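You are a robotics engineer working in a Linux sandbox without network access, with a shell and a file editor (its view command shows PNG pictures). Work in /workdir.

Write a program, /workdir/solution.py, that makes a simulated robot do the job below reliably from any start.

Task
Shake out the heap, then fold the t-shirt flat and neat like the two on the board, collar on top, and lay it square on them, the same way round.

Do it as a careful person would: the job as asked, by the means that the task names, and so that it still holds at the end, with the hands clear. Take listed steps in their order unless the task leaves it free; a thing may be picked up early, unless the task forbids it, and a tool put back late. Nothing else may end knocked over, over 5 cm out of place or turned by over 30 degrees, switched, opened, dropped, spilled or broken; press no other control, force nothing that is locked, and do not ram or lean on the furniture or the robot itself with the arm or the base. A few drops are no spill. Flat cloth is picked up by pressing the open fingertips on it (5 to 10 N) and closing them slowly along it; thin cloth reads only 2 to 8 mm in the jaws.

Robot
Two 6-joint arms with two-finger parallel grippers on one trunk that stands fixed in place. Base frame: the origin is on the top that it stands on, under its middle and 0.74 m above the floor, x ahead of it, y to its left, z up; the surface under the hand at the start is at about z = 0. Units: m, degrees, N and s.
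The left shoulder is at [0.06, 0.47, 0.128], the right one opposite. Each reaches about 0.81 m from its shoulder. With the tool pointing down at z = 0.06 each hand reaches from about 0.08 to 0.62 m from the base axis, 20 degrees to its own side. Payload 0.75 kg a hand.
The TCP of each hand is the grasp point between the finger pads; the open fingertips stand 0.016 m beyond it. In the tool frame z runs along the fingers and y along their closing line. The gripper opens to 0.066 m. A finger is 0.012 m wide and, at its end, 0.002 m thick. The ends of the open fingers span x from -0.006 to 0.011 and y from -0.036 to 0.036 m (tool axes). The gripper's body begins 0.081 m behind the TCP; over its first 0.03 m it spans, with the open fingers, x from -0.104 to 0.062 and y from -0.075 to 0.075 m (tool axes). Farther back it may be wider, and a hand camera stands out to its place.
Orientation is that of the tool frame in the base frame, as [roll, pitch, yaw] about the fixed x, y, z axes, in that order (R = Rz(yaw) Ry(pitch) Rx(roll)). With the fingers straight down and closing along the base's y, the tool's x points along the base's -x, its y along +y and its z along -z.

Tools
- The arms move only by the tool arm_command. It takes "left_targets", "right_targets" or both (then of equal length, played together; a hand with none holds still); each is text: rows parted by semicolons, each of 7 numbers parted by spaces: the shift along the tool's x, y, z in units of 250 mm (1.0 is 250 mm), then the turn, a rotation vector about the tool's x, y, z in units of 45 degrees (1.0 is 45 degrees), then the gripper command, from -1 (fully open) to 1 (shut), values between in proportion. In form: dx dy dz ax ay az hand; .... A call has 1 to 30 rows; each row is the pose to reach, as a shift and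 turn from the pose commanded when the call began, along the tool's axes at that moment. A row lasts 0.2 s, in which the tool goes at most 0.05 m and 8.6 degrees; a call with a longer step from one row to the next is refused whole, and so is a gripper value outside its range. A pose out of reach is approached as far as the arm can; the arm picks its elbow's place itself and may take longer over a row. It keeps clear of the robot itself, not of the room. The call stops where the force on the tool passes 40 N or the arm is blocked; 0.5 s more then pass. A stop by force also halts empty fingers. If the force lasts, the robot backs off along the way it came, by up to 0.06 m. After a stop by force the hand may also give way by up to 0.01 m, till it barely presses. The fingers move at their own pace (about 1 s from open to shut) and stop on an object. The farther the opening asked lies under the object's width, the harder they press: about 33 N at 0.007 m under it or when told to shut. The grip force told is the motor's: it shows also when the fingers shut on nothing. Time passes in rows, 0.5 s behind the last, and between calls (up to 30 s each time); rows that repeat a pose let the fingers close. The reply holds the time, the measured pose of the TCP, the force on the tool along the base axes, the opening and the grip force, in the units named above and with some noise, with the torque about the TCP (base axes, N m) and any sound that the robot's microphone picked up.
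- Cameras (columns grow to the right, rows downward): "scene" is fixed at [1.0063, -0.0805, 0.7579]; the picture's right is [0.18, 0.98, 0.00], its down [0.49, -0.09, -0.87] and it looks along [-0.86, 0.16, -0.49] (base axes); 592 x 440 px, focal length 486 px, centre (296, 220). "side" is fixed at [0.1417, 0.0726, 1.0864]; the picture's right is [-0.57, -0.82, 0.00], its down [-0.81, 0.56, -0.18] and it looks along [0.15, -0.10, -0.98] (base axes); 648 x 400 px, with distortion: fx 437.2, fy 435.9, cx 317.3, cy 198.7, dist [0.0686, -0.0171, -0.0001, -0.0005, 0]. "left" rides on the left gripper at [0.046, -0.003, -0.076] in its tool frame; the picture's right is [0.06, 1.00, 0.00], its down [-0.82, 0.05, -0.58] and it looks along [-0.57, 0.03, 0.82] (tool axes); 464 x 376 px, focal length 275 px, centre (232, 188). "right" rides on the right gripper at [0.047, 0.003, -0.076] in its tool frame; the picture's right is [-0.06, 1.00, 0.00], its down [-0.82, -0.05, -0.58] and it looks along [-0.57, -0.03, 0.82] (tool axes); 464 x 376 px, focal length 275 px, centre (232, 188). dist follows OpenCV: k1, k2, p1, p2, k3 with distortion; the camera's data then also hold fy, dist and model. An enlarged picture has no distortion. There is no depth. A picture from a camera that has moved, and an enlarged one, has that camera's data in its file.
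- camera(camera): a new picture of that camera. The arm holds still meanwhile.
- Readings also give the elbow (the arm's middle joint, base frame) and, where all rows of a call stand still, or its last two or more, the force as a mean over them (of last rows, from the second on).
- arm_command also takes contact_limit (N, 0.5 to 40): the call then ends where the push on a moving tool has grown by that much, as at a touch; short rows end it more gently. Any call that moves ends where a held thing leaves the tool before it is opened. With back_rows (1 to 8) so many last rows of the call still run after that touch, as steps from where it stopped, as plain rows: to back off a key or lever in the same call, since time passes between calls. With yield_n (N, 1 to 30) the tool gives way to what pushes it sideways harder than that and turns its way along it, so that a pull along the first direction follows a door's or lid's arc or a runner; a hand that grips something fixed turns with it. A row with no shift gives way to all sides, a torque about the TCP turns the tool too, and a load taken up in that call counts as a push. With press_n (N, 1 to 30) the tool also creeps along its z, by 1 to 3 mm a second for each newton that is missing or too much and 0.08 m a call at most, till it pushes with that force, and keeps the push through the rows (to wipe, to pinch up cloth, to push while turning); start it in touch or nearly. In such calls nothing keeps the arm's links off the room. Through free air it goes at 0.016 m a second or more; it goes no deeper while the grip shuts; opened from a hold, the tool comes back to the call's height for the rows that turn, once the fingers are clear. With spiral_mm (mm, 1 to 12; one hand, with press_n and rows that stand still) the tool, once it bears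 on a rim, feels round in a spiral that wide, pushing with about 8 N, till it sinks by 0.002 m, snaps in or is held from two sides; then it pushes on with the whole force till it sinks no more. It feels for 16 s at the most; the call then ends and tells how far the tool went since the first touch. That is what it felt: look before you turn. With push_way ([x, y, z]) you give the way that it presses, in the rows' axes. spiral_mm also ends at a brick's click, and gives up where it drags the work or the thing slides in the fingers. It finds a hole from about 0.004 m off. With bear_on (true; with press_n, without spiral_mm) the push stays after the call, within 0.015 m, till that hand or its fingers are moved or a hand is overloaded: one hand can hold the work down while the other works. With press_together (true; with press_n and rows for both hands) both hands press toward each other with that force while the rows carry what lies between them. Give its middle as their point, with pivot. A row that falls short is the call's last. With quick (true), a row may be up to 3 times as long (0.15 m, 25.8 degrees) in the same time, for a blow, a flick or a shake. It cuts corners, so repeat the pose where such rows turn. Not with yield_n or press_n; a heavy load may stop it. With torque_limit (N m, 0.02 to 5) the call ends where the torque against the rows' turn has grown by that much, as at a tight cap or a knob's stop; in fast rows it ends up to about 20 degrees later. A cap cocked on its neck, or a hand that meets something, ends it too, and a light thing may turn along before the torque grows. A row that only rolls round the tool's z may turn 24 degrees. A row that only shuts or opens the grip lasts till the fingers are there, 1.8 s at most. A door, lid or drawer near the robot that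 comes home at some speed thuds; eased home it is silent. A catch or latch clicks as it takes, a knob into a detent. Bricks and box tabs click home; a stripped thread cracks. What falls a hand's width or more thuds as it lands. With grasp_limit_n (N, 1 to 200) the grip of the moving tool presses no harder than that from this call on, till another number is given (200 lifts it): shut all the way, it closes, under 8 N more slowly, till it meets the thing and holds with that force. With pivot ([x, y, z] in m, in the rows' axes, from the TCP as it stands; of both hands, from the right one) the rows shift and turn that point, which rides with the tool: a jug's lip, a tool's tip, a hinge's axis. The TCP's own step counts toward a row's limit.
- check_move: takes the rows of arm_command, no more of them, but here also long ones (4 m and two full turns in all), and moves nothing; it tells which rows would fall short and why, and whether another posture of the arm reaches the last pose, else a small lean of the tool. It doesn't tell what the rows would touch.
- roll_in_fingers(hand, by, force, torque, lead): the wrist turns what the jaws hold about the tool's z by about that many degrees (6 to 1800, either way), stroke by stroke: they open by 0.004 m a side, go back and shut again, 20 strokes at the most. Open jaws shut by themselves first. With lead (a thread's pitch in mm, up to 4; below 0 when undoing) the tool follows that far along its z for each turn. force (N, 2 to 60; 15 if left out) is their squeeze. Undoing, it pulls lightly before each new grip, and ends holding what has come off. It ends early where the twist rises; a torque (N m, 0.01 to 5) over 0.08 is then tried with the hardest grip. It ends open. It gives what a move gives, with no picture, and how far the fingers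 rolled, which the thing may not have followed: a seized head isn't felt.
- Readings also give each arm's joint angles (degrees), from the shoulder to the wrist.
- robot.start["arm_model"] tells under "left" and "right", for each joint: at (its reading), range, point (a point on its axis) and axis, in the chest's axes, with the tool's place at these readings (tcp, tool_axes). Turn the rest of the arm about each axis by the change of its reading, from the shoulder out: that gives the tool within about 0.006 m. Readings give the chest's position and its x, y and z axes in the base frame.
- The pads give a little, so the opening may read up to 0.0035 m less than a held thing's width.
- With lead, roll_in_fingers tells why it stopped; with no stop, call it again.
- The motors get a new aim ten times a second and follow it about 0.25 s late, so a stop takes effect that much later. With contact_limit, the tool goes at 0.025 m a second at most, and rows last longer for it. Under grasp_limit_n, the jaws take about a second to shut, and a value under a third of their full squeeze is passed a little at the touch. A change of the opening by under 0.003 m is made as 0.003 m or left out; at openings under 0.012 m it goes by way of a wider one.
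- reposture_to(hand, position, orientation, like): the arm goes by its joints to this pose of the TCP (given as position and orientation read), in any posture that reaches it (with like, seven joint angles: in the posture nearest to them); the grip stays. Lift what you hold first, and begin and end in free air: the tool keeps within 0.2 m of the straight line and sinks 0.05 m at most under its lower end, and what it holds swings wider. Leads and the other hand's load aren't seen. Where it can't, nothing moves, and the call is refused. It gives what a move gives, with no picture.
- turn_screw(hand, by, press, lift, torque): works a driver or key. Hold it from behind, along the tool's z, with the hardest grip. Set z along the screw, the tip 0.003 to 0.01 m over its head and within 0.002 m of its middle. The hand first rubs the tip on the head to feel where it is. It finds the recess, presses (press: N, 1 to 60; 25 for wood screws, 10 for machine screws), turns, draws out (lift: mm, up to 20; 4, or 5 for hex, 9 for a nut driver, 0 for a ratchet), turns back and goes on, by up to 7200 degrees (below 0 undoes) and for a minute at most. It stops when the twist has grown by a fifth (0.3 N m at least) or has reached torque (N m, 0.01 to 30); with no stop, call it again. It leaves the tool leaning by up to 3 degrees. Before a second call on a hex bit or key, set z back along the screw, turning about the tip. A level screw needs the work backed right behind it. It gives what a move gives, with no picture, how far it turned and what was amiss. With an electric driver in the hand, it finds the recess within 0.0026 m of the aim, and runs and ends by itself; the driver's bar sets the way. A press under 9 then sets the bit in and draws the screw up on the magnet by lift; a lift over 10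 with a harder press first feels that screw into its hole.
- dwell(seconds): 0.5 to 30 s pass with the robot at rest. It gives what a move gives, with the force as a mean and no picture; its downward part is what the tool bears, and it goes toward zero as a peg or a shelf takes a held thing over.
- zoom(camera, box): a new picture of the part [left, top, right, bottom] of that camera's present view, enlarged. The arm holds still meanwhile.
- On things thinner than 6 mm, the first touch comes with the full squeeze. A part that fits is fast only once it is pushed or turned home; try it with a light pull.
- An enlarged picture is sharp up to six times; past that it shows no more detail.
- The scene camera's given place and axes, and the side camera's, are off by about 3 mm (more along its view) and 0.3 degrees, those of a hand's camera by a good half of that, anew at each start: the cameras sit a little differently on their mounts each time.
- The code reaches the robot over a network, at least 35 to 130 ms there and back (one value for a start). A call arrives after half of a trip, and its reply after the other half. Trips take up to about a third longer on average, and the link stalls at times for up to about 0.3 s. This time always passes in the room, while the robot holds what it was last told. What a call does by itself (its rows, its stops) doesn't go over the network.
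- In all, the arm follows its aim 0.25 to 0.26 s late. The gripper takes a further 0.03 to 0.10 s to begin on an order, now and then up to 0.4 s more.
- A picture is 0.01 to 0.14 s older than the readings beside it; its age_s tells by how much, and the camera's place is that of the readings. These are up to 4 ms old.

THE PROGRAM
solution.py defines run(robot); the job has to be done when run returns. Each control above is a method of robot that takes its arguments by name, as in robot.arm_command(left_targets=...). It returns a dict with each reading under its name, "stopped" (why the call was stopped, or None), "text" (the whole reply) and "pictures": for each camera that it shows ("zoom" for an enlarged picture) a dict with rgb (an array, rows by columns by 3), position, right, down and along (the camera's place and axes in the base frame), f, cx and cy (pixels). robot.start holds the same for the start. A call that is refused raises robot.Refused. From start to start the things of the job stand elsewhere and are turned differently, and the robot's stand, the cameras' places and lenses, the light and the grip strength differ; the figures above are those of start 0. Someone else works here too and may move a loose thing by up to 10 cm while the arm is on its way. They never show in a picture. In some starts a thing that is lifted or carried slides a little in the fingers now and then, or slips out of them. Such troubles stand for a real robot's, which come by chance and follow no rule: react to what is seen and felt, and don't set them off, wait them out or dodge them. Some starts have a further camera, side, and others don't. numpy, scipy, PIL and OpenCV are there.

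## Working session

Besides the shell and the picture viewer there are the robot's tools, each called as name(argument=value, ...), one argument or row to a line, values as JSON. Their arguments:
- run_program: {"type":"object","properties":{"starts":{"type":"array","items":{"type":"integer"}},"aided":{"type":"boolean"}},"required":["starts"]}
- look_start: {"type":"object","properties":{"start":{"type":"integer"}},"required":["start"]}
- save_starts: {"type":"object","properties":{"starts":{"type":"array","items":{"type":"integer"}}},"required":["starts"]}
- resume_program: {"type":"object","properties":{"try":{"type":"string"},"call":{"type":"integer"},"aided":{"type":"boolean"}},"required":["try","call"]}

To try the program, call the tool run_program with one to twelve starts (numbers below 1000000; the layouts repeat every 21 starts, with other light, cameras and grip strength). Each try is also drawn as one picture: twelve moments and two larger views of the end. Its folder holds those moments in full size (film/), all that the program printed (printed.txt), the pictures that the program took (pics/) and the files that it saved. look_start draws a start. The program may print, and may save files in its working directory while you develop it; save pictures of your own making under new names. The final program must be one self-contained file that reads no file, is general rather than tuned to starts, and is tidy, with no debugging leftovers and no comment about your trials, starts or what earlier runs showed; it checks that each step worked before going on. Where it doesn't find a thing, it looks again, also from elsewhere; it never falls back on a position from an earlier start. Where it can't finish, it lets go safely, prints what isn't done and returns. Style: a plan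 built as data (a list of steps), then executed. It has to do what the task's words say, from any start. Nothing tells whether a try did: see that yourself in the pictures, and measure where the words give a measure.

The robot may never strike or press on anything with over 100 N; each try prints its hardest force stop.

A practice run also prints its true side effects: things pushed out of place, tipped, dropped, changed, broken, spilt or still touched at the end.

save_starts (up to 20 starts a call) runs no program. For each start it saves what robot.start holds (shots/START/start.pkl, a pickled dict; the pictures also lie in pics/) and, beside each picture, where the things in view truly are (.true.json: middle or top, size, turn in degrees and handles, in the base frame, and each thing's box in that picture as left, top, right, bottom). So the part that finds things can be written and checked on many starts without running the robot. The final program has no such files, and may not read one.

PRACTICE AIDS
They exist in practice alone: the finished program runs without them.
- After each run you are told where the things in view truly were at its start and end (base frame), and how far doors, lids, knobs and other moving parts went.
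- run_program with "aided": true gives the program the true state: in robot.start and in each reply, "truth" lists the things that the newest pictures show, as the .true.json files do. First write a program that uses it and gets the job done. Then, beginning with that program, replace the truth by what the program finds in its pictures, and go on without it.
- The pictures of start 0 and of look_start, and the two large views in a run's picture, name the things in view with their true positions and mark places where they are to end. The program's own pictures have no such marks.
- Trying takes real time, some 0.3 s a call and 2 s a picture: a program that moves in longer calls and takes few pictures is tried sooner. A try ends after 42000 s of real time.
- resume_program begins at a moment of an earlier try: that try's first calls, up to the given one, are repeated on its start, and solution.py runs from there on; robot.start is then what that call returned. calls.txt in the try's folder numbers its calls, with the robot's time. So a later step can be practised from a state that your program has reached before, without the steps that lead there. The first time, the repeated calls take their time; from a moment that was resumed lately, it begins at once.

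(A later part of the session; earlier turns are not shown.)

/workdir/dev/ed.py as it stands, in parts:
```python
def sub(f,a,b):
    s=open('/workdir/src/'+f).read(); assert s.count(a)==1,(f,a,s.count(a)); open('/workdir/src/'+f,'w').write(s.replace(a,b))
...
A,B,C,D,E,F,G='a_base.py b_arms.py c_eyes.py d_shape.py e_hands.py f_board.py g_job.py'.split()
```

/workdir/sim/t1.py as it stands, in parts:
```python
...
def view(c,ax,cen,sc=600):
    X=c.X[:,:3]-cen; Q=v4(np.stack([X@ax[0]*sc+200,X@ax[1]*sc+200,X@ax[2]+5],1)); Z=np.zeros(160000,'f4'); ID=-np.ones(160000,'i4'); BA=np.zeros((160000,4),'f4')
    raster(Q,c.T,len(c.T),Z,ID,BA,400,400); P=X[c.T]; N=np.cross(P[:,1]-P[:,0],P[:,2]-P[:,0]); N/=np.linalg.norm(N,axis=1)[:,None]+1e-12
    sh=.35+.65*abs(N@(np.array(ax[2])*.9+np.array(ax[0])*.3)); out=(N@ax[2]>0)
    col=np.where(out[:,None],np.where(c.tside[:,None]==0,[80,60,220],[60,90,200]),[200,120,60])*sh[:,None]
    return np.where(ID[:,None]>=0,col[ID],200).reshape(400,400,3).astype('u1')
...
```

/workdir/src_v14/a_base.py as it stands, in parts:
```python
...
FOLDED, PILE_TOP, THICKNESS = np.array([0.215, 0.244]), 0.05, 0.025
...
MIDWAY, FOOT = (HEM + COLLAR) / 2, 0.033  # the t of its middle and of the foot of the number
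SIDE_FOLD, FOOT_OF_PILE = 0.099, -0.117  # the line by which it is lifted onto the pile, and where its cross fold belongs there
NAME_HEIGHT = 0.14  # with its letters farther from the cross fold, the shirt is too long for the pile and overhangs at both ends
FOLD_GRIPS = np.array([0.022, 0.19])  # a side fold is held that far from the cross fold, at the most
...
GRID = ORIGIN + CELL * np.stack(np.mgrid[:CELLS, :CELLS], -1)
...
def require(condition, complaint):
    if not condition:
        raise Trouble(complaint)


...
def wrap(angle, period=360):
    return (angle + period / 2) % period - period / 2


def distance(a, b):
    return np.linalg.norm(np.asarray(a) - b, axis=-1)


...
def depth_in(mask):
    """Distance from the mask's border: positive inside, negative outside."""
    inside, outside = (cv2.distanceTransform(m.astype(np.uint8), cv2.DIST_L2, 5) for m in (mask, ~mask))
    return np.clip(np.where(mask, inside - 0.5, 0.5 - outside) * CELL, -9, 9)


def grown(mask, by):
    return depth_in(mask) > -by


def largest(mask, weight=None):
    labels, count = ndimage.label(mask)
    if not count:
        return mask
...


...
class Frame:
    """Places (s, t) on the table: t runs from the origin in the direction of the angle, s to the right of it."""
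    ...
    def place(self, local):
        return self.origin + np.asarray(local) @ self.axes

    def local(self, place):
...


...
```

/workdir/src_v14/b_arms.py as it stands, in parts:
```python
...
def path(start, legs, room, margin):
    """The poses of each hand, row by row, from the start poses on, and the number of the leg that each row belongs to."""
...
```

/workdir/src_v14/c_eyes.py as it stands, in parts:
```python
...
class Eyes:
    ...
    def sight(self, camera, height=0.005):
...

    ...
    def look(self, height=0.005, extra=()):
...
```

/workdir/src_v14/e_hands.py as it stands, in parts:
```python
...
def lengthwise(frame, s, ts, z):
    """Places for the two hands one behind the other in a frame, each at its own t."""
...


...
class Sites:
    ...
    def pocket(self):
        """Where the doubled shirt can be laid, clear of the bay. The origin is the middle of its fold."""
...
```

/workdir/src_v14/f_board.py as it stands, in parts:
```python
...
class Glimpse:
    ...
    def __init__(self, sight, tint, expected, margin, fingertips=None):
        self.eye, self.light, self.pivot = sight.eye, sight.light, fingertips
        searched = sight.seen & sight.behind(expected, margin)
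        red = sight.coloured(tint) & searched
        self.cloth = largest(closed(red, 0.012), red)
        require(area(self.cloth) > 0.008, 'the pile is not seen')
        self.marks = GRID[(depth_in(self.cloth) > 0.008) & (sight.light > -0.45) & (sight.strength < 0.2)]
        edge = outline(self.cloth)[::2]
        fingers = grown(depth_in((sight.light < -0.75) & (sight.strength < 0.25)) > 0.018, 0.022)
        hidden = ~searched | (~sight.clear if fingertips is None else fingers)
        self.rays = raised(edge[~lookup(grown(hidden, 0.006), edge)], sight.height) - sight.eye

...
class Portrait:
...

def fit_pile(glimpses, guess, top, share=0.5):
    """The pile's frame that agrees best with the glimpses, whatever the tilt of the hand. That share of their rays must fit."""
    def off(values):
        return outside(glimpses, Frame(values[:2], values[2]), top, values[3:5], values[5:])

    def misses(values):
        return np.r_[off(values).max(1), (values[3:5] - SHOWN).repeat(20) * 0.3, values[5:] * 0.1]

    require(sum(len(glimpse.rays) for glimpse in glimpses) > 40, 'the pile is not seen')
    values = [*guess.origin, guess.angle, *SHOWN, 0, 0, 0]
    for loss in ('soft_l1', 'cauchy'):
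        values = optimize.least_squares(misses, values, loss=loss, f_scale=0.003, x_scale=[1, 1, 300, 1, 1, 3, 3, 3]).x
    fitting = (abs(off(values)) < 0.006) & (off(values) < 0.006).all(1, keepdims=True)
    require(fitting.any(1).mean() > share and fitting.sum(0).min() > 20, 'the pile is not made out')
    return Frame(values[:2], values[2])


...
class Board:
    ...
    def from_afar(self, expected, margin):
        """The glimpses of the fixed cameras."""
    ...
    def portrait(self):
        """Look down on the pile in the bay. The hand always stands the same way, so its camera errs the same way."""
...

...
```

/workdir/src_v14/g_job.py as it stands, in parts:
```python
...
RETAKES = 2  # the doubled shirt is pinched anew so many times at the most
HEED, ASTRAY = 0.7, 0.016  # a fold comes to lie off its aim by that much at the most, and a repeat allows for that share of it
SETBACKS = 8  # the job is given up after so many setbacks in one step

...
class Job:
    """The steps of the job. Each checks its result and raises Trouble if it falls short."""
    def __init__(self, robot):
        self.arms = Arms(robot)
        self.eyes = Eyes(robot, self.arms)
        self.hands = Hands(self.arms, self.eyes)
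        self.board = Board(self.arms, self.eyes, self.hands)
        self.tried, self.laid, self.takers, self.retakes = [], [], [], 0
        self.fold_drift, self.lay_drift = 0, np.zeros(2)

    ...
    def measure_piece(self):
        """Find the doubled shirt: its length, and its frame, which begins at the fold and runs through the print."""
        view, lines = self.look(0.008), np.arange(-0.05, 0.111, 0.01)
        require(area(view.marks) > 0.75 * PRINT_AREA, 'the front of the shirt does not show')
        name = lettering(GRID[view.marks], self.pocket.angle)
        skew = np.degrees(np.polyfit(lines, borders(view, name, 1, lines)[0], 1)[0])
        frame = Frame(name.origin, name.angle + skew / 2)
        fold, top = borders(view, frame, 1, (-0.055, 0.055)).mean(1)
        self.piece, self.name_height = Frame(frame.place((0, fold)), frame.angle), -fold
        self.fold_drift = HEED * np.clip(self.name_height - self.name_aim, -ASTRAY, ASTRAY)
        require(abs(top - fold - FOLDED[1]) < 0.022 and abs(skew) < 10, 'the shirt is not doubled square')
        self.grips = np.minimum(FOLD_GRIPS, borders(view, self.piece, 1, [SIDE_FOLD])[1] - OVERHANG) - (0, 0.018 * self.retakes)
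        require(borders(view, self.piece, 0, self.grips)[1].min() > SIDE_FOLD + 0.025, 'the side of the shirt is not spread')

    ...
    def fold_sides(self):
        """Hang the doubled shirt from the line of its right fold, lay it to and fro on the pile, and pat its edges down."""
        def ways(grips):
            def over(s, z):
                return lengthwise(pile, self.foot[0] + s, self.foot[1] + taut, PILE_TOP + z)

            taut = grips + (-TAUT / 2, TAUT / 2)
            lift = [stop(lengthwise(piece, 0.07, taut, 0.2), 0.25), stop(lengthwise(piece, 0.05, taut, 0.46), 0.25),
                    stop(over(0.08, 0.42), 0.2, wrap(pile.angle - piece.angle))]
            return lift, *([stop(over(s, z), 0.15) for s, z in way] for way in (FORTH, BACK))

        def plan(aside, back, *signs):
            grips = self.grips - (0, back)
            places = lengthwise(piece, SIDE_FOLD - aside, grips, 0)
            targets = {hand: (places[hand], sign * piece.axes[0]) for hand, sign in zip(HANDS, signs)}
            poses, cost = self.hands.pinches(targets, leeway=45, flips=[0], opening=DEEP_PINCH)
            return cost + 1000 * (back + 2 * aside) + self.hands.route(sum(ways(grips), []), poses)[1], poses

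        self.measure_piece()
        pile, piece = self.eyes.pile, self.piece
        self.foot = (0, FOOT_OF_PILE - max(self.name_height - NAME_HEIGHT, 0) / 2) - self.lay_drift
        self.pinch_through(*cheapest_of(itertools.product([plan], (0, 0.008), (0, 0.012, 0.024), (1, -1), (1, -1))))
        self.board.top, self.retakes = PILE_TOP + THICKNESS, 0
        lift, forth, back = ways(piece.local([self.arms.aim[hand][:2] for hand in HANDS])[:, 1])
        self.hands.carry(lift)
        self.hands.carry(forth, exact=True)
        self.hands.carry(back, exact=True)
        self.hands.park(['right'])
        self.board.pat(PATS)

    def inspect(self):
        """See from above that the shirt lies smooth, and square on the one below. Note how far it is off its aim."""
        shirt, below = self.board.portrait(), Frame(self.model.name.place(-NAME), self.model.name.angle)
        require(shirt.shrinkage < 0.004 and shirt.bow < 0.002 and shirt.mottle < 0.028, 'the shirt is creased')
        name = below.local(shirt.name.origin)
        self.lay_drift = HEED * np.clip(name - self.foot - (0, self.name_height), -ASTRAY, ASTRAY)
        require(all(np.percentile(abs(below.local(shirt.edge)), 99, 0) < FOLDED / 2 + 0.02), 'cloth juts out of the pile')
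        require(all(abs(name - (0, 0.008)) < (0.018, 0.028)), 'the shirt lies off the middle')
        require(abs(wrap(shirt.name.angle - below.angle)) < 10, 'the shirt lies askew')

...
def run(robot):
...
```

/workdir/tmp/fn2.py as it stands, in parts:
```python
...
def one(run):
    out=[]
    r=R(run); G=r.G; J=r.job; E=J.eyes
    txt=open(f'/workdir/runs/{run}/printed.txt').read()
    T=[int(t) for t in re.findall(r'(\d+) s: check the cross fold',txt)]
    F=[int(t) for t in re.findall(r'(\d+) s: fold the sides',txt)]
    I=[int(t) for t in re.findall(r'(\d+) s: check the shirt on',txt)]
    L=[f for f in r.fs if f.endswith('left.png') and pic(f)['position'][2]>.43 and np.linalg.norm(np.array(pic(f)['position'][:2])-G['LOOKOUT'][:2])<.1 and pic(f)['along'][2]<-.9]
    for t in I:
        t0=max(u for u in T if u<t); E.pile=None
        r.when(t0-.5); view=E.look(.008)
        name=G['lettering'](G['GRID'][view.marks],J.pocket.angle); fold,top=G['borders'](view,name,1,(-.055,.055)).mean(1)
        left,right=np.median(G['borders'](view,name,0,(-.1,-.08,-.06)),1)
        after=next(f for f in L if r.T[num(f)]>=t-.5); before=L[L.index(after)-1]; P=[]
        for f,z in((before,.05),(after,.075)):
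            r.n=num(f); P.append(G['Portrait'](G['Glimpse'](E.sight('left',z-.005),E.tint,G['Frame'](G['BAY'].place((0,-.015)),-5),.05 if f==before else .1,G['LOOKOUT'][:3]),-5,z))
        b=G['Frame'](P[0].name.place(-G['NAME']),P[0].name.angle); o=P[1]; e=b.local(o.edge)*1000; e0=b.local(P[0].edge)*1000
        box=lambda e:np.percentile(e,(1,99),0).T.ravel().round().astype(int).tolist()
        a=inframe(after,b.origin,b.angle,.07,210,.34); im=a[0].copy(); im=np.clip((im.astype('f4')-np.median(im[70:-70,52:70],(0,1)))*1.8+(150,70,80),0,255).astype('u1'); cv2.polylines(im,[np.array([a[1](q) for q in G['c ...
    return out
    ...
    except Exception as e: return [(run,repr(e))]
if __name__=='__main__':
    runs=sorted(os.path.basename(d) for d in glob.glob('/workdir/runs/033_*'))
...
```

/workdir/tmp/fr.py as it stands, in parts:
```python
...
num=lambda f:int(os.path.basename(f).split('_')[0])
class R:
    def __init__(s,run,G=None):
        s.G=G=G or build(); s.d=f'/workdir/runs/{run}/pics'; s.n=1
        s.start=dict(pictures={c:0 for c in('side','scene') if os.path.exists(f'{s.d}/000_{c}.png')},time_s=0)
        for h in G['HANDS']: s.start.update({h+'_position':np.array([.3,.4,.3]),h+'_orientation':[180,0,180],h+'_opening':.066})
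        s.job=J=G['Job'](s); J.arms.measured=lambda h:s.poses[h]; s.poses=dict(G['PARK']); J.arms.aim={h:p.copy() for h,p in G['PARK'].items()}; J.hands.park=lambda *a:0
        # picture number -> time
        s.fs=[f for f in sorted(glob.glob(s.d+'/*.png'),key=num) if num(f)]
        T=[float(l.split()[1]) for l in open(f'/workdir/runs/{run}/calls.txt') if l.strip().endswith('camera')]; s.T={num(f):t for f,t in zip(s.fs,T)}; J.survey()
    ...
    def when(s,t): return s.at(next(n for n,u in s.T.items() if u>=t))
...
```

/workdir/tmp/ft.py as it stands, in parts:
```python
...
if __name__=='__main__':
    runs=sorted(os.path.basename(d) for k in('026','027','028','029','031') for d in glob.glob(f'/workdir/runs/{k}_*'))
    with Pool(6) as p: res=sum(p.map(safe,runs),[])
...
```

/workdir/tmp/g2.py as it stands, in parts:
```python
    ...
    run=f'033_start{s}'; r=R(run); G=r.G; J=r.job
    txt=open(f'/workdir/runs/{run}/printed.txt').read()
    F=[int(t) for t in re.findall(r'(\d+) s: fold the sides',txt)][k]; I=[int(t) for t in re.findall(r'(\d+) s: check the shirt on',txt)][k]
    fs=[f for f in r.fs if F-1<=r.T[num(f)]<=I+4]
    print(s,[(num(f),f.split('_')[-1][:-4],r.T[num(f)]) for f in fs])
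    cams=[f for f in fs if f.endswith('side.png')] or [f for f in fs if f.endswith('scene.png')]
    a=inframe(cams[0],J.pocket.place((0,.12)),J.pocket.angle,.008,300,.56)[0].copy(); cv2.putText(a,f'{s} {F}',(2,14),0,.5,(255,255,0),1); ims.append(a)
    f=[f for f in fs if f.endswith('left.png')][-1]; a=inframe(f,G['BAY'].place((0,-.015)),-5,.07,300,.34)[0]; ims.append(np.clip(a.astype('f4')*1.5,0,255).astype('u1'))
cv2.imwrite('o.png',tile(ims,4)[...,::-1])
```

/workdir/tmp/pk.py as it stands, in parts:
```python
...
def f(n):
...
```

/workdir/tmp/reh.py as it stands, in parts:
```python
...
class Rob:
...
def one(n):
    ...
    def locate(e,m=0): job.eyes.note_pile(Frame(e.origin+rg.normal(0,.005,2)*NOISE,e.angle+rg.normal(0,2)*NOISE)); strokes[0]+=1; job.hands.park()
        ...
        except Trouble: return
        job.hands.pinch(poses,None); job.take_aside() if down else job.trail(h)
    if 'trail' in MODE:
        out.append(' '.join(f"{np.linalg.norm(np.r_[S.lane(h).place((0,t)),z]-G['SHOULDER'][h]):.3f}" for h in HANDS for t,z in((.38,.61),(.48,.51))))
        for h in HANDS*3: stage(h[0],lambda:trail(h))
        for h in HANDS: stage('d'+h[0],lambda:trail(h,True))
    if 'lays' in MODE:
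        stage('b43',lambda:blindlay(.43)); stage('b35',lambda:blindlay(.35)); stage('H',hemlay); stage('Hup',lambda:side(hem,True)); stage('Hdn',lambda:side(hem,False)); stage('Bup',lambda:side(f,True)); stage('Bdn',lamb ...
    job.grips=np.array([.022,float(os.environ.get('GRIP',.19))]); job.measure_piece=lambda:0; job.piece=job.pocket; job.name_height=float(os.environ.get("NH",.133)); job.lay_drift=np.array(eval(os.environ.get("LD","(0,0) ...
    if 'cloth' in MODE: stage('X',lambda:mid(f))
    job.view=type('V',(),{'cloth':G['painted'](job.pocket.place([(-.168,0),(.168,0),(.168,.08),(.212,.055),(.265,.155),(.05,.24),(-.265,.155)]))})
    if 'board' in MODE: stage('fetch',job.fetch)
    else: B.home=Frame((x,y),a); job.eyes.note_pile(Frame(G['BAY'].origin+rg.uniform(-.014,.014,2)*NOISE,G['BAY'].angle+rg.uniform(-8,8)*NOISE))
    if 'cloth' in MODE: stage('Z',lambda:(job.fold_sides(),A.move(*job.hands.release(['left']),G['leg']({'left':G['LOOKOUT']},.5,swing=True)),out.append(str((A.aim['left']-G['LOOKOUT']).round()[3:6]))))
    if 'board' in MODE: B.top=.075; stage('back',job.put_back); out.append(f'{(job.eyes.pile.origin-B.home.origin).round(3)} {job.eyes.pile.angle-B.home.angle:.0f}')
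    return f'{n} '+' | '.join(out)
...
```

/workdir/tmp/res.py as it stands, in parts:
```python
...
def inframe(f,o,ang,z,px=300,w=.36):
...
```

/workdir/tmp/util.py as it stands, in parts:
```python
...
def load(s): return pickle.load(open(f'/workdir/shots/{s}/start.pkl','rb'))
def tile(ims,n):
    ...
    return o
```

View /workdir/tmp/o.png

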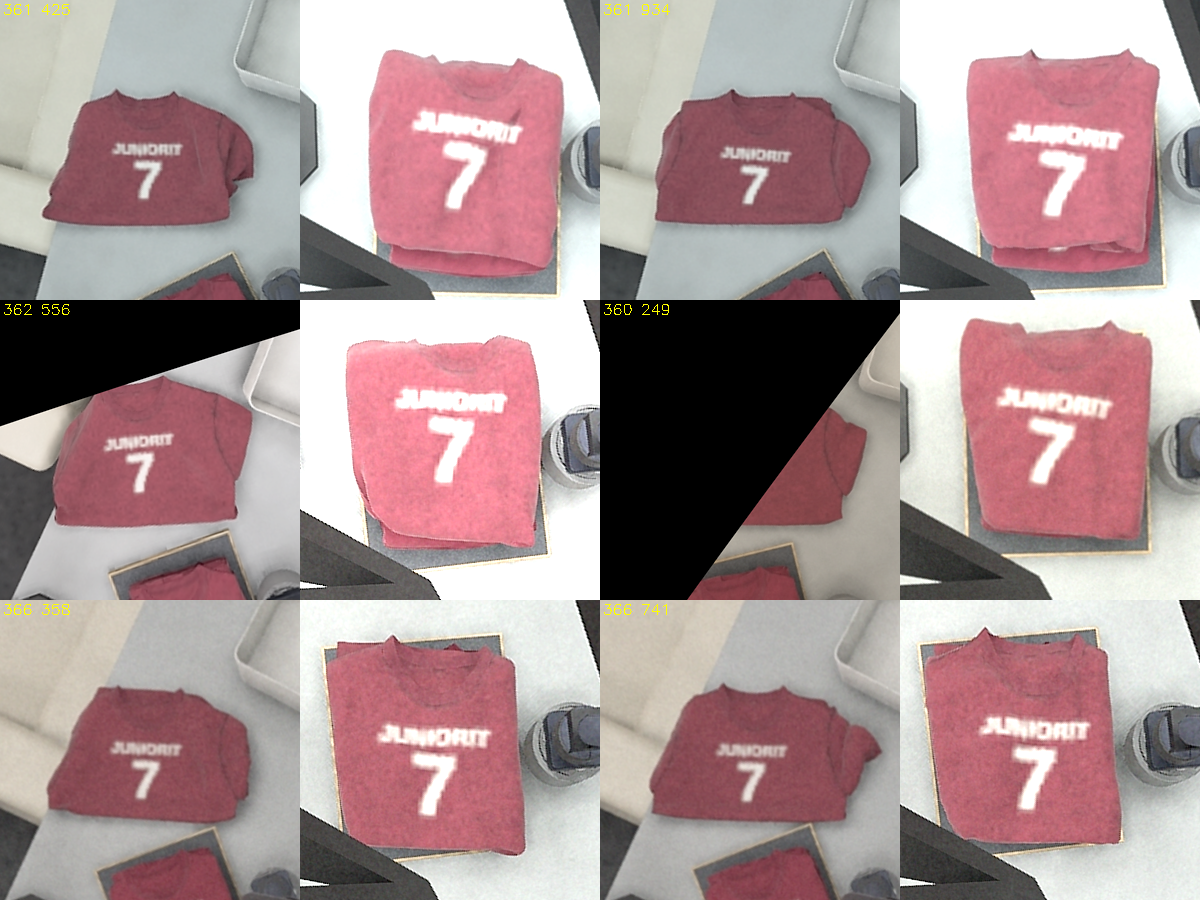

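```bash
cd /workdir/tmp
cat > g3.py <<'EOF'
from fr import *
import re
from multiprocessing import Pool
def one(run):
    out=[]
    r=R(run); G=r.G; J=r.job; E=J.eyes; B=J.board; F=G['Frame']
    txt=open(f'/workdir/runs/{run}/printed.txt').read()
    T=[int(t) for t in re.findall(r'(\d+) s: check the cross fold',txt)]
    I=re.findall(r'(\d+) s: check the shirt on the pile\n(Could[^\n]*)?',txt)
    L=[f for f in r.fs if f.endswith('left.png') and pic(f)['position'][2]>.43 and np.linalg.norm(np.array(pic(f)['position'][:2])-G['LOOKOUT'][:2])<.1 and pic(f)['along'][2]<-.9]
    for k,(t,why) in enumerate(I):
      try:
        t=int(t); t0=max(u for u in T if u<t); E.pile=None
        r.when(t0-.5); view=E.look(.008)
        name=G['lettering'](G['GRID'][view.marks],J.pocket.angle); fold,top=G['borders'](view,name,1,(-.055,.055)).mean(1)
        lines=np.arange(-.05,.111,.01); skew=np.degrees(np.polyfit(lines,G['borders'](view,name,1,lines)[0],1)[0])
        after=next(f for f in L if r.T[num(f)]>=t-.5); before=L[L.index(after)-1]; P=[]
        for f,z in((before,.05),(after,.075)):
            r.n=num(f); g=G['Glimpse'](E.sight('left',z-.005),E.tint,F(G['BAY'].place((0,-.015)),-5),.05 if f==before else .1,G['LOOKOUT'][:3])
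            m=G['painted'](g.marks[:3]*0)&False; ij=np.rint((g.marks-G['GRID'][0,0])/G['CELL']).astype(int)
            g.marks=g.marks[G['distance'](g.marks,np.median(g.marks,0))<.1]
            P.append(G['Portrait'](g,-5,z))
        pre=[f for f in r.fs if num(f)<num(before) and f.endswith('scene.png')][-1]; r.n=num(pre)-(len(E.cameras)-1); B.top=.05
        try: pile=G['fit_pile'](B.from_afar(G['BAY'],.06),G['BAY'],.05)
        except G['Trouble']: pile=F((np.nan,np.nan),np.nan)
        b=F(P[0].name.place(-G['NAME']),P[0].name.angle); o=P[1]; e=b.local(o.edge)*1000
        box=np.percentile(e,(1,99),0).T.ravel()
        nh=-fold; foot=G['FOOT_OF_PILE']-max(nh-G['NAME_HEIGHT'],0)/2*(run[:3]>'031'); off=b.local(o.name.origin)*1000
        a=inframe(after,b.origin,b.angle,.07,210,.34); im=a[0].copy(); im=np.clip((im.astype('f4')-np.median(im[70:-70,52:70],(0,1)))*1.8+(150,70,80),0,255).astype('u1'); cv2.polylines(im,[np.array([a[1](q) for q in G['corners'](b,G['FOLDED'])])],True,(0,255,0),1); cv2.putText(im,f'{run[-3:]} {t}',(2,12),0,.5,(0,0,255),1)
        out.append(dict(s=run[-3:],k=k,t=t,len=(top-fold)*1000,nh=nh*1000,skew=skew,pk=[*J.pocket.origin,J.pocket.angle],pa=name.angle,pile=[*pile.origin,pile.angle],model=[*b.origin,b.angle],box=box,off=off,ds=off[0],dt=off[1]-(foot+nh)*1000,turn=G['wrap'](o.name.angle-b.angle),shr=o.shrinkage*1000,bow=o.bow*1000,mot=o.mottle,why=why.split(': ')[-1],side=len(E.cameras)>1,im=im))
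      except Exception as e: print(run,t,repr(e))
    return out
if __name__=='__main__':
    runs=sorted(os.path.basename(d) for k in('029','031','032','033') for d in glob.glob(f'/workdir/runs/{k}_*'))
    with Pool(2) as p: res=sum(p.map(one,runs,1),[])
    import pickle; pickle.dump(res,open('g3.pkl','wb'))
    for d in res: print(d['s'],d['k'],'S' if d['side'] else '-',f"len{d['len']:.0f} nh{d['nh']:.0f} sk{d['skew']:3.0f} pk{d['pk'][1]:.2f},{d['pa']:.0f} pile{d['pile'][2]:3.0f} mod{d['model'][2]:3.0f} | ds{d['ds']:3.0f} dt{d['dt']:3.0f} turn{d['turn']:3.0f}",d['box'].round().astype(int).tolist(),f"{d['shr']:.1f} {d['bow']:.1f} {d['mot']*1000:.0f}",d['why'][-11:])
EOF
time python g3.py
```

```text
168 0 S len242 nh125 sk -1 pk0.13,-16 pile  1 mod  8 | ds -3 dt-14 turn  0 [-106, 111, -135, 107] 0.5 1.1 17 
170 0 S len245 nh128 sk  0 pk0.12,-14 pile  1 mod  2 | ds  6 dt  0 turn-10 [-105, 113, -128, 135] -1.0 0.1 13 
171 0 S len243 nh133 sk  2 pk0.12,-14 pile -3 mod -4 | ds -1 dt  1 turn -6 [-108, 113, -126, 127] -1.4 -3.1 17 
173 0 S len242 nh137 sk  1 pk0.18,-18 pile -2 mod  2 | ds  8 dt-10 turn -4 [-103, 120, -133, 116] 1.1 -2.7 16 
174 0 S len260 nh142 sk  3 pk0.12,-24 pile  0 mod  1 | ds -1 dt-17 turn -2 [-110, 110, -138, 123] 0.0 0.9 17 
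175 0 S len244 nh125 sk  0 pk0.17,-18 pile -1 mod  2 | ds  0 dt -2 turn  4 [-110, 109, -120, 117] -1.8 -4.4 17 
179 0 S len253 nh141 sk  1 pk0.17,-24 pile -4 mod -6 | ds -0 dt -9 turn  0 [-103, 110, -120, 135] -1.8 -1.4 28 
182 0 S len251 nh145 sk  1 pk0.10,-7 pile  2 mod  3 | ds  4 dt -6 turn -2 [-108, 109, -132, 124] -2.5 -4.2 16 
183 0 S len239 nh125 sk  1 pk0.11,-19 pile  2 mod  4 | ds -4 dt  1 turn -4 [-108, 123, -128, 124] -2.1 -0.0 17 
186 0 S len246 nh134 sk  1 pk0.21,-34 pile  0 mod  1 | ds -1 dt 11 turn -2 [-99, 116, -117, 132] 1.0 1.3 26 
316 0 S len242 nh132 sk  2 pk0.12,-13 pile -3 mod -3 | ds -5 dt  1 turn  1 [-99, 118, -118, 134] -0.3 3.0 21 is creased.
316 1 S len241 nh138 sk  4 pk0.12,-14 pile  1 mod  1 | ds -1 dt -3 turn  2 [-96, 121, -128, 132] -1.3 -1.8 23 
319 0 S len243 nh127 sk -3 pk0.15,-28 pile -5 mod -5 | ds  4 dt 13 turn -2 [-105, 117, -126, 133] -0.7 0.1 22 
323 0 S len263 nh135 sk  4 pk0.14,-17 pile  0 mod  2 | ds  6 dt-10 turn -8 [-99, 116, -130, 121] -4.1 -2.6 28 
324 0 S len240 nh125 sk  1 pk0.17,-20 pile -1 mod  2 | ds  4 dt -8 turn -8 [-108, 106, -136, 121] -0.9 0.5 14 
325 0 S len238 nh132 sk -4 pk0.18,-18 pile -2 mod -2 | ds -6 dt -6 turn  0 [-106, 112, -135, 117] -3.0 -4.4 17 
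327 0 S len246 nh128 sk  4 pk0.19,-18 pile -1 mod  2 | ds  6 dt  0 turn -6 [-106, 120, -121, 121] -3.8 -3.7 18 
328 0 S len262 nh125 sk -0 pk0.15,-26 pile -1 mod -4 | ds -8 dt -7 turn  3 [-116, 114, -130, 131] -6.6 -4.4 17 
331 0 S len247 nh133 sk  1 pk0.16,-19 pile -1 mod  2 | ds  4 dt -3 turn -4 [-104, 117, -118, 119] -1.1 -1.9 19 
332 0 S len250 nh127 sk -0 pk0.18,-19 pile -3 mod -2 | ds -2 dt  8 turn  2 [-113, 107, -120, 128] -4.3 -0.7 18 
334 0 S len258 nh154 sk -0 pk0.18,-26 pile -4 mod -1 | ds 12 dt  7 turn -2 [-101, 120, -121, 128] -2.3 -2.1 16 the middle.
334 1 S len263 nh152 sk  0 pk0.18,-28 pile -3 mod  1 | ds 16 dt 10 turn -7 [-102, 119, -122, 133] -1.1 -2.4 17 the middle.
334 2 S len242 nh123 sk -1 pk0.18,-26 pile -6 mod -2 | ds  4 dt 19 turn -8 [-98, 129, -122, 130] -2.0 -4.4 29 f the pile.
335 0 S len250 nh118 sk -1 pk0.17,-16 pile  0 mod  4 | ds  4 dt -3 turn  4 [-99, 122, -126, 117] -1.5 -4.1 25 
336 0 S len252 nh140 sk -4 pk0.14,-12 pile  1 mod  8 | ds -4 dt  0 turn  0 [-111, 102, -126, 126] -0.9 -1.5 19 
345 0 S len248 nh136 sk -2 pk0.17,-26 pile -1 mod  2 | ds 12 dt -1 turn-10 [-111, 103, -135, 138] 2.0 1.7 16 
346 0 S len251 nh119 sk -2 pk0.18,-16 pile  0 mod -2 | ds  5 dt  1 turn -2 [-117, 102, -132, 129] -1.2 -1.9 20 
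347 0 S len253 nh120 sk  3 pk0.18,-38 pile -4 mod -6 | ds  5 dt-10 turn  1 [-100, 114, -131, 120] 0.7 -2.1 18 
348 0 S len254 nh132 sk  1 pk0.21,-18 pile -3 mod  0 | ds -5 dt  4 turn -5 [-114, 111, -131, 144] 0.2 -2.6 21 f the pile.
348 1 S len248 nh114 sk  4 pk0.21,-22 pile -2 mod  1 | ds  1 dt  5 turn -2 [-109, 117, -120, 127] 1.3 0.9 22 
349 0 S len251 nh123 sk  2 pk0.14,-30 pile -2 mod -4 | ds -6 dt  2 turn -6 [-112, 115, -131, 142] -5.1 -3.2 24 
350 0 S len262 nh153 sk  1 pk0.09,-6 pile  1 mod  2 | ds  3 dt -6 turn -6 [-108, 120, -135, 128] 0.4 -2.6 15 
351 0 S len262 nh149 sk -3 pk0.10,-12 pile -1 mod -2 | ds  1 dt  8 turn -1 [-109, 113, -126, 143] -3.2 0.7 15 f the pile.
351 1 S len250 nh121 sk -1 pk0.10,-14 pile -0 mod  0 | ds -5 dt 13 turn -3 [-110, 115, -120, 146] -4.3 -1.2 24 f the pile.
351 2 S len258 nh141 sk  2 pk0.10,-16 pile -4 mod -4 | ds  6 dt -2 turn -6 [-105, 123, -125, 142] -4.6 -0.3 17 
352 0 S len237 nh131 sk  2 pk0.16,-20 pile -1 mod  1 | ds -5 dt  3 turn -6 [-112, 115, -124, 124] 3.9 -0.8 19 
353 0 S len254 nh138 sk  1 pk0.15,-17 pile -8 mod -5 | ds  8 dt  3 turn -3 [-101, 118, -123, 126] -1.0 0.2 18 
354 0 S len264 nh156 sk  1 pk0.19,-24 pile -4 mod -2 | ds  0 dt-13 turn  0 [-94, 122, -141, 124] -2.0 -1.9 21 
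355 0 S len243 nh137 sk  1 pk0.18,-26 pile -0 mod  1 | ds 11 dt -8 turn -2 [-101, 115, -129, 115] -0.3 -3.9 17 
356 0 S len245 nh128 sk  1 pk0.17,-16 pile -2 mod -1 | ds 10 dt -9 turn  2 [-103, 122, -119, 119] 10.9 1.2 29 is creased.
356 1 S len250 nh141 sk  1 pk0.17,-18 pile -1 mod  0 | ds  1 dt -9 turn  7 [-97, 117, -132, 120] 5.7 -2.3 22 is creased.
356 2 S len240 nh117 sk  0 pk0.17,-15 pile -1 mod  1 | ds  4 dt -4 turn  2 [-99, 117, -136, 120] -2.4 -5.3 27 
350 0 S len253 nh125 sk  3 pk0.09,-8 pile -1 mod  0 | ds  2 dt-12 turn -2 [-99, 113, -131, 127] -0.3 -1.1 14 
353 0 S len238 nh124 sk -2 pk0.15,-16 pile -5 mod -3 | ds  2 dt -9 turn  7 [-99, 111, -126, 115] 0.4 -3.7 40 is creased.
353 1 S len248 nh143 sk  1 pk0.15,-17 pile -8 mod -5 | ds  2 dt -6 turn  2 [-103, 120, -123, 121] 0.8 -1.7 18 f the pile.
353 2 S len252 nh144 sk -4 pk0.15,-12 pile -1 mod  2 | ds 18 dt  5 turn  2 [-98, 124, -120, 127] -3.2 -4.3 15 f the pile.
357 0 S len258 nh111 sk  1 pk0.13,-14 pile -2 mod  6 | ds  7 dt -7 turn -1 [-99, 113, -125, 124] -2.0 -3.1 13 
358 0 S len254 nh144 sk  2 pk0.13,-18 pile -3 mod -2 | ds -6 dt -3 turn -2 [-101, 111, -123, 123] -0.1 1.2 22 
359 0 S len260 nh155 sk  1 pk0.12,-14 pile -4 mod -2 | ds -2 dt -8 turn -2 [-114, 102, -133, 128] -2.5 -3.8 15 
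360 0 S len259 nh146 sk -1 pk0.12,-12 pile -2 mod -2 | ds -1 dt  9 turn -8 [-107, 113, -123, 135] -1.8 -1.0 18 
361 0 S len248 nh143 sk  1 pk0.15,-30 pile -6 mod -5 | ds  5 dt 27 turn -8 [-111, 112, -120, 141] -2.9 -2.6 35 is creased.
361 1 S len242 nh131 sk  4 pk0.15,-33 pile -3 mod -2 | ds  8 dt 24 turn -7 [-101, 120, -120, 134] -0.1 -2.8 45 is creased.
362 0 S len263 nh158 sk -3 pk0.19,-14 pile -1 mod  2 | ds  7 dt 19 turn -8 [-116, 108, -124, 134] -1.7 0.7 19 the middle.
363 0 S len252 nh129 sk -4 pk0.13,-16 pile -9 mod -9 | ds -2 dt -3 turn -2 [-117, 101, -129, 126] -3.3 1.8 16 
364 0 S len243 nh126 sk  4 pk0.16,-22 pile -1 mod  4 | ds-11 dt  4 turn -3 [-106, 115, -120, 128] 2.1 0.7 21 
365 0 S len258 nh140 sk  1 pk0.14,-13 pile -1 mod  0 | ds  1 dt -2 turn -4 [-110, 113, -124, 140] 1.2 -0.3 18 
366 0 S len242 nh132 sk -2 pk0.17,-21 pile -2 mod -1 | ds 12 dt-17 turn -5 [-108, 107, -140, 117] 2.1 2.3 14 is creased.
366 1 S len252 nh133 sk -1 pk0.17,-20 pile -1 mod  2 | ds 20 dt-12 turn -9 [-102, 108, -133, 124] -1.1 2.8 16 is creased.
real	0m42.171s
user	1m15.085s
sys	0m2.590s
```

```bash
cd /workdir/tmp; grep -h JUDGE ../runs/02[6-8]_*/log.txt -H | sed 's/.*runs\///; s/\/log.txt: *JUDGE//' | grep -v "bow=-" | cut -c1-150; grep -n "def behind" -A10 ../src/c_eyes.py; grep -n "def lengthwise" -A4 ../src/*.py; python -c "
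import pickle,cv2,numpy as np
from util import tile
R=pickle.load(open('g3.pkl','rb'))
print('turn',np.mean([d['turn'] for d in R]),np.median([d['turn'] for d in R]),np.std([d['turn'] for d in R]),'ds',np.mean([d['ds'] for d in R]),'dt',np.mean([d['dt'] for d in R]),'box',np.mean([d['box'] for d in R],0))
A=np.array([[d['turn'],d['ds'],d['dt'],d['skew'],d['pa'],d['pile'][2],d['pk'][1],d['nh'],d['pile'][0],d['pile'][1]] for d in R]); print(np.corrcoef(A.T)[:3].round(2))
ims=[]
for d in sorted(R,key=lambda d:-d['bow'])[:9]+sorted(R,key=lambda d:-d['shr'])[:3]:
    a=d['im'].copy(); cv2.putText(a,'b%.1f s%.1f'%(d['bow'],d['shr']),(2,204),0,.5,(0,0,255),1); ims.append(a)
cv2.imwrite('o.png',tile(ims,6)[...,::-1])"
```

```text
026_start105 n=155 shown=1.00 off=[-0.0, -0.006] turn=5.0 size=[0.229, 0.246] crease=0.017
026_start108 n=125 shown=0.92 off=[0.011, 0.002] turn=-6.5 size=[0.228, 0.244] crease=0.056
026_start108 n=325 shown=0.89 off=[0.01, -0.002] turn=-5.0 size=[0.215, 0.247] crease=0.041
026_start109 n=162 shown=0.95 off=[0.016, 0.002] turn=-1.5 size=[0.221, 0.254] crease=0.029
026_start111 n=149 shown=1.04 off=[-0.01, 0.002] turn=5.0 size=[0.228, 0.258] crease=0.026
026_start112 n=181 shown=1.05 off=[0.0, 0.01] turn=-0.5 size=[0.221, 0.245] crease=0.019
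026_start113 n=177 shown=0.87 off=[0.006, -0.009] turn=-4.0 size=[0.219, 0.265] crease=0.018
026_start115 n=134 shown=1.02 off=[0.002, 0.003] turn=-2.5 size=[0.227, 0.245] crease=0.017
026_start116 n=212 shown=1.03 off=[-0.007, -0.014] turn=0.5 size=[0.229, 0.255] crease=0.031
026_start118 n=165 shown=1.05 off=[0.003, 0.004] turn=3.0 size=[0.227, 0.258] crease=0.021
026_start119 n=144 shown=0.94 off=[-0.008, -0.002] turn=-2.5 size=[0.239, 0.249] crease=0.019
026_start122 n=240 shown=0.97 off=[0.006, 0.017] turn=-2.5 size=[0.228, 0.248] crease=0.028
026_start125 n=160 shown=0.95 off=[-0.019, 0.014] turn=2.0 size=[0.217, 0.265] crease=0.038
027_start126 n=171 shown=0.93 off=[-0.012, 0.008] turn=5.0 size=[0.239, 0.245] crease=0.052
027_start129 n=178 shown=1.07 off=[-0.015, 0.005] turn=0.5 size=[0.22, 0.257] crease=0.018
027_start131 n=176 shown=0.98 off=[-0.001, -0.002] turn=0.0 size=[0.221, 0.252] crease=0.015
027_start132 n=149 shown=0.99 off=[0.011, -0.016] turn=-5.5 size=[0.221, 0.253] crease=0.017
027_start140 n=139 shown=1.08 off=[-0.01, 0.001] turn=-5.5 size=[0.221, 0.251] crease=0.018
027_start144 n=222 shown=1.02 off=[-0.004, 0.001] turn=3.5 size=[0.219, 0.247] crease=0.017
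027_start145 n=192 shown=1.01 off=[0.009, 0.028] turn=-0.5 size=[0.214, 0.254] crease=0.028
028_start149 n=194 off=[0.005, 0.041] turn=-4.0 jut=[0.012, 0.013] shrink=0.0085 bow=0.0112 crease=0.017
028_start149 n=385 off=[-0.008, 0.014] turn=-6.5 jut=[0.007, 0.005] shrink=0.0007 bow=0.0002 crease=0.017
028_start156 n=199 off=[0.0, 0.013] turn=-6.5 jut=[-0.004, 0.01] shrink=0.0006 bow=0.0008 crease=0.015
028_start157 n=393 off=[0.0, 0.017] turn=1.5 jut=[0.008, 0.018] shrink=0.0054 bow=0.0062 crease=0.019
52:    def behind(self, pile, margin):
53-        """The part of the map that the pile hides, with a margin round it."""
54-        rays = np.vstack([raised(corners(pile, FOLDED + 2 * margin), z) for z in (0.01, PILE_TOP + 2 * THICKNESS)]) - self.eye
55-        places = self.eye[:2] + rays[:, :2] * ((self.height - self.eye[2]) / rays[:, 2:])
56-        return painted(cv2.convexHull(places.astype(np.float32))[:, 0])
57-
58-    def bare_table(self):
59-        """The smooth grey surface round the robot's foot."""
60-        plain = self.seen & (self.strength < 0.075) & (abs(self.light + 0.08) < 0.4)
61-        for field, blur, limit in ((self.light, 0.9, 0.011), (self.tint[..., 0] - self.tint[..., 2], 2.0, 0.006)):
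62-            plain &= np.hypot(*np.gradient(cv2.GaussianBlur(field, (0, 0), blur))) < limit
../src/e_hands.py:21:def lengthwise(frame, s, ts, z):
../src/e_hands.py-22-    """Places for the two hands one behind the other in a frame, each at its own t."""
../src/e_hands.py-23-    return {hand: raised(frame.place((s, t)), z) for hand, t in zip(HANDS, ts)}
../src/e_hands.py-24-
../src/e_hands.py-25-
turn -2.5517241379310347 -2.5 4.0585049642189395 ds 2.5262320447589 dt -0.7144844872667611 box [-105.46275911  114.1454767  -126.89433819  127.18194521]
[[ 1.   -0.27 -0.34 -0.13  0.12 -0.04  0.08 -0.16 -0.23  0.  ]
 [-0.27  1.    0.   -0.15 -0.11 -0.06  0.24  0.18 -0.32  0.1 ]
 [-0.34  0.    1.   -0.12 -0.24 -0.18  0.1   0.07 -0.2  -0.09]]
```

View /workdir/tmp/o.png

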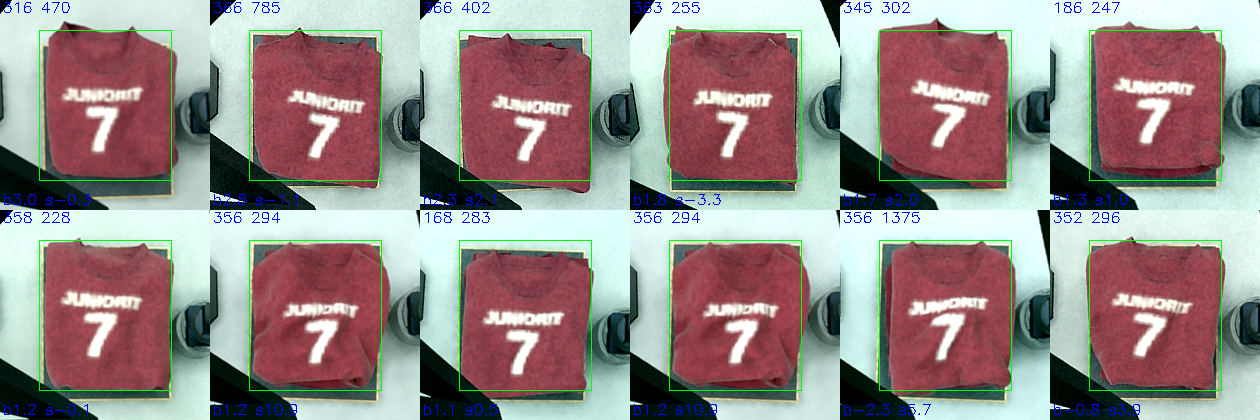

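```bash
cd /workdir; cat > tmp/e23.py <<'EOF'
from ed import *
sub(F,"""        self.marks = GRID[(depth_in(self.cloth) > 0.008) & (sight.light > -0.45) & (sight.strength < 0.2)]
""","""        white = (depth_in(self.cloth) > 0.008) & (sight.light > -0.45) & (sight.strength < 0.2)
        nearness = (0.05 + distance(GRID, expected.origin)) ** -2  # another print may lie right beside the pile
        self.marks = GRID[white & largest(grown(white, 0.02), white * nearness)]
""")
sub(G,"""HEED, ASTRAY = 0.7, 0.016  # a fold comes to lie off its aim by that much at the most, and a repeat allows for that share of it
""","""LAY_DRIFT = np.array([0.003, 0, -2.5])  # the soft arms lay the shirt that far off their aim on the pile, as s, t and angle
HEED = 0.7  # a repeat allows for that share of what a fold was off
MOST_FOLD_DRIFT, MOST_LAY_DRIFT = 0.011, np.array([0.013, 0.018, 7])
""")
sub(G,"self.fold_drift, self.lay_drift = 0, np.zeros(2)","self.fold_drift, self.lay_drift = 0, LAY_DRIFT")
sub(G,"self.fold_drift = HEED * np.clip(self.name_height - self.name_aim, -ASTRAY, ASTRAY)","self.fold_drift = np.clip(HEED * (self.name_height - self.name_aim), -MOST_FOLD_DRIFT, MOST_FOLD_DRIFT)")
sub(G,"return lengthwise(pile, self.foot[0] + s, self.foot[1] + taut, PILE_TOP + z)","return lengthwise(aim, s, self.foot + taut, PILE_TOP + z)")
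sub(G,"wrap(pile.angle - piece.angle))]","wrap(aim.angle - piece.angle))]")
sub(G,"""        pile, piece = self.eyes.pile, self.piece
        self.foot = (0, FOOT_OF_PILE - max(self.name_height - NAME_HEIGHT, 0) / 2) - self.lay_drift
""","""        pile, piece = self.eyes.pile, self.piece
        aim = Frame(pile.place(-self.lay_drift[:2]), pile.angle - self.lay_drift[2])
        self.foot = FOOT_OF_PILE - max(self.name_height - NAME_HEIGHT, 0) / 2
""")
sub(G,"""        require(shirt.shrinkage < 0.004 and shirt.bow < 0.002 and shirt.mottle < 0.028, 'the shirt is creased')
        name = below.local(shirt.name.origin)
        self.lay_drift = HEED * np.clip(name - self.foot - (0, self.name_height), -ASTRAY, ASTRAY)
""","""        name, turn = below.local(shirt.name.origin), wrap(shirt.name.angle - below.angle)
        off = np.append(name - (0, self.foot + self.name_height), turn)
        self.lay_drift = np.clip(self.lay_drift + HEED * off, -MOST_LAY_DRIFT, MOST_LAY_DRIFT)
        require(shirt.shrinkage < 0.004 and shirt.bow < 0.0045 and shirt.mottle < 0.028, 'the shirt is creased')
""")
sub(G,"require(abs(wrap(shirt.name.angle - below.angle)) < 10, 'the shirt lies askew')","require(abs(turn) < 10, 'the shirt lies askew')")
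EOF
PYTHONPATH=dev python tmp/e23.py; diff src_v14/g_job.py src/g_job.py | grep -c '^>' ; grep -n "ASTRAY" src/*; sed -i 's/"LD","(0,0)"/"LD","(.003,0,-2.5)"/' tmp/reh.py
cat > tmp/g4.py <<'EOF'
"""replay Job.inspect on all recorded lays with the current source"""
from fr import *
import re
from multiprocessing import Pool
def one(run):
    out=[]; r=R(run); G=r.G; J=r.job; E=J.eyes; B=J.board; F=G['Frame']
    txt=open(f'/workdir/runs/{run}/printed.txt').read()
    T=[int(t) for t in re.findall(r'(\d+) s: fold the sides',txt)]
    I=re.findall(r'(\d+) s: check the shirt on the pile\n(Could[^\n]*)?',txt)
    L=[f for f in r.fs if f.endswith('left.png') and pic(f)['position'][2]>.43 and np.linalg.norm(np.array(pic(f)['position'][:2])-G['LOOKOUT'][:2])<.1 and pic(f)['along'][2]<-.9]
    B.glimpse_from=lambda there,expected,margin:G['Glimpse'](E.sight('left',B.top-.005),E.tint,expected,margin,G['LOOKOUT'][:3])
    for k,(t,why) in enumerate(I):
        t=int(t); after=next(f for f in L if r.T[num(f)]>=t-.5); before=L[L.index(after)-1]
        pre=[f for f in r.fs if num(f)<num(before) and f.endswith('scene.png')][-1]; r.n=num(pre)-(len(E.cameras)-1); B.top=.05
        B.locate(G['BAY'],margin=.06); r.n=num(before); J.model=B.portrait()
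        J.measure_piece(); J.foot=G['FOOT_OF_PILE']-max(J.name_height-G['NAME_HEIGHT'],0)/2; J.lay_drift=np.zeros(3)
        B.top=.075; r.n=num(after); now=''
        try: J.inspect()
        except G['Trouble'] as e: now=str(e)+'.'
        was=why.split(': ')[-1]
        if now or was: out.append(f'{run} {k} was [{was}] now [{now}] drift {J.lay_drift.round(3)}')
    return out
def safe(run):
    try: return one(run)
    except Exception as e: return [run+' '+repr(e)]
if __name__=='__main__':
    runs=sorted(os.path.basename(d) for k in sys.argv[1:] for d in glob.glob(f'/workdir/runs/{k}_*'))
    with Pool(2) as p: print('\n'.join(sum(p.map(safe,runs,1),[])))
EOF
cd tmp; sed -i 's/        J.measure_piece(); J.foot/        J.name_aim=.135; J.measure_piece(); J.foot/' g4.py; time python g4.py 029 031 032 033
```

```text
14
031_start316 0 was [the shirt is creased.] now [] drift [-4.00e-03  1.00e-03  1.05e+00]
031_start334 0 was [the shirt lies off the middle.] now [the shirt lies off the middle.] drift [ 0.008  0.01  -0.7  ]
031_start334 1 was [the shirt lies off the middle.] now [the shirt lies off the middle.] drift [ 0.011  0.01  -4.9  ]
031_start334 2 was [cloth juts out of the pile.] now [the shirt is creased.] drift [ 3.0e-03  1.3e-02 -5.6e+00]
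032_start348 0 was [cloth juts out of the pile.] now [cloth juts out of the pile.] drift [-0.004 -0.    -3.85 ]
032_start351 0 was [cloth juts out of the pile.] now [cloth juts out of the pile.] drift [ 1.00e-03  6.00e-03 -1.05e+00]
032_start351 1 was [cloth juts out of the pile.] now [cloth juts out of the pile.] drift [-0.004  0.009 -2.1  ]
032_start356 0 was [the shirt is creased.] now [the shirt is creased.] drift [ 0.007 -0.007  1.4  ]
032_start356 1 was [the shirt is creased.] now [the shirt is creased.] drift [ 1.0e-03 -6.0e-03  4.9e+00]
033_start353 0 was [the shirt is creased.] now [the shirt is creased.] drift [ 1.0e-03 -4.0e-03  4.9e+00]
033_start353 1 was [cloth juts out of the pile.] now [] drift [ 1.00e-03 -4.00e-03  1.75e+00]
033_start353 2 was [cloth juts out of the pile.] now [] drift [0.012 0.003 1.05 ]
033_start361 0 was [the shirt is creased.] now [the shirt is creased.] drift [ 3.0e-03  1.8e-02 -5.6e+00]
033_start361 1 was [the shirt is creased.] now [the shirt is creased.] drift [ 0.005  0.016 -4.55 ]
033_start362 0 was [the shirt lies off the middle.] now [the shirt lies off the middle.] drift [ 5.00e-03  1.40e-02 -5.95e+00]
033_start366 0 was [the shirt is creased.] now [] drift [ 0.008 -0.012 -3.5  ]
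033_start366 1 was [the shirt is creased.] now [the shirt lies off the middle.] drift [ 0.013 -0.008 -6.3  ]
real	0m42.886s
user	1m17.027s
sys	0m3.010s
```

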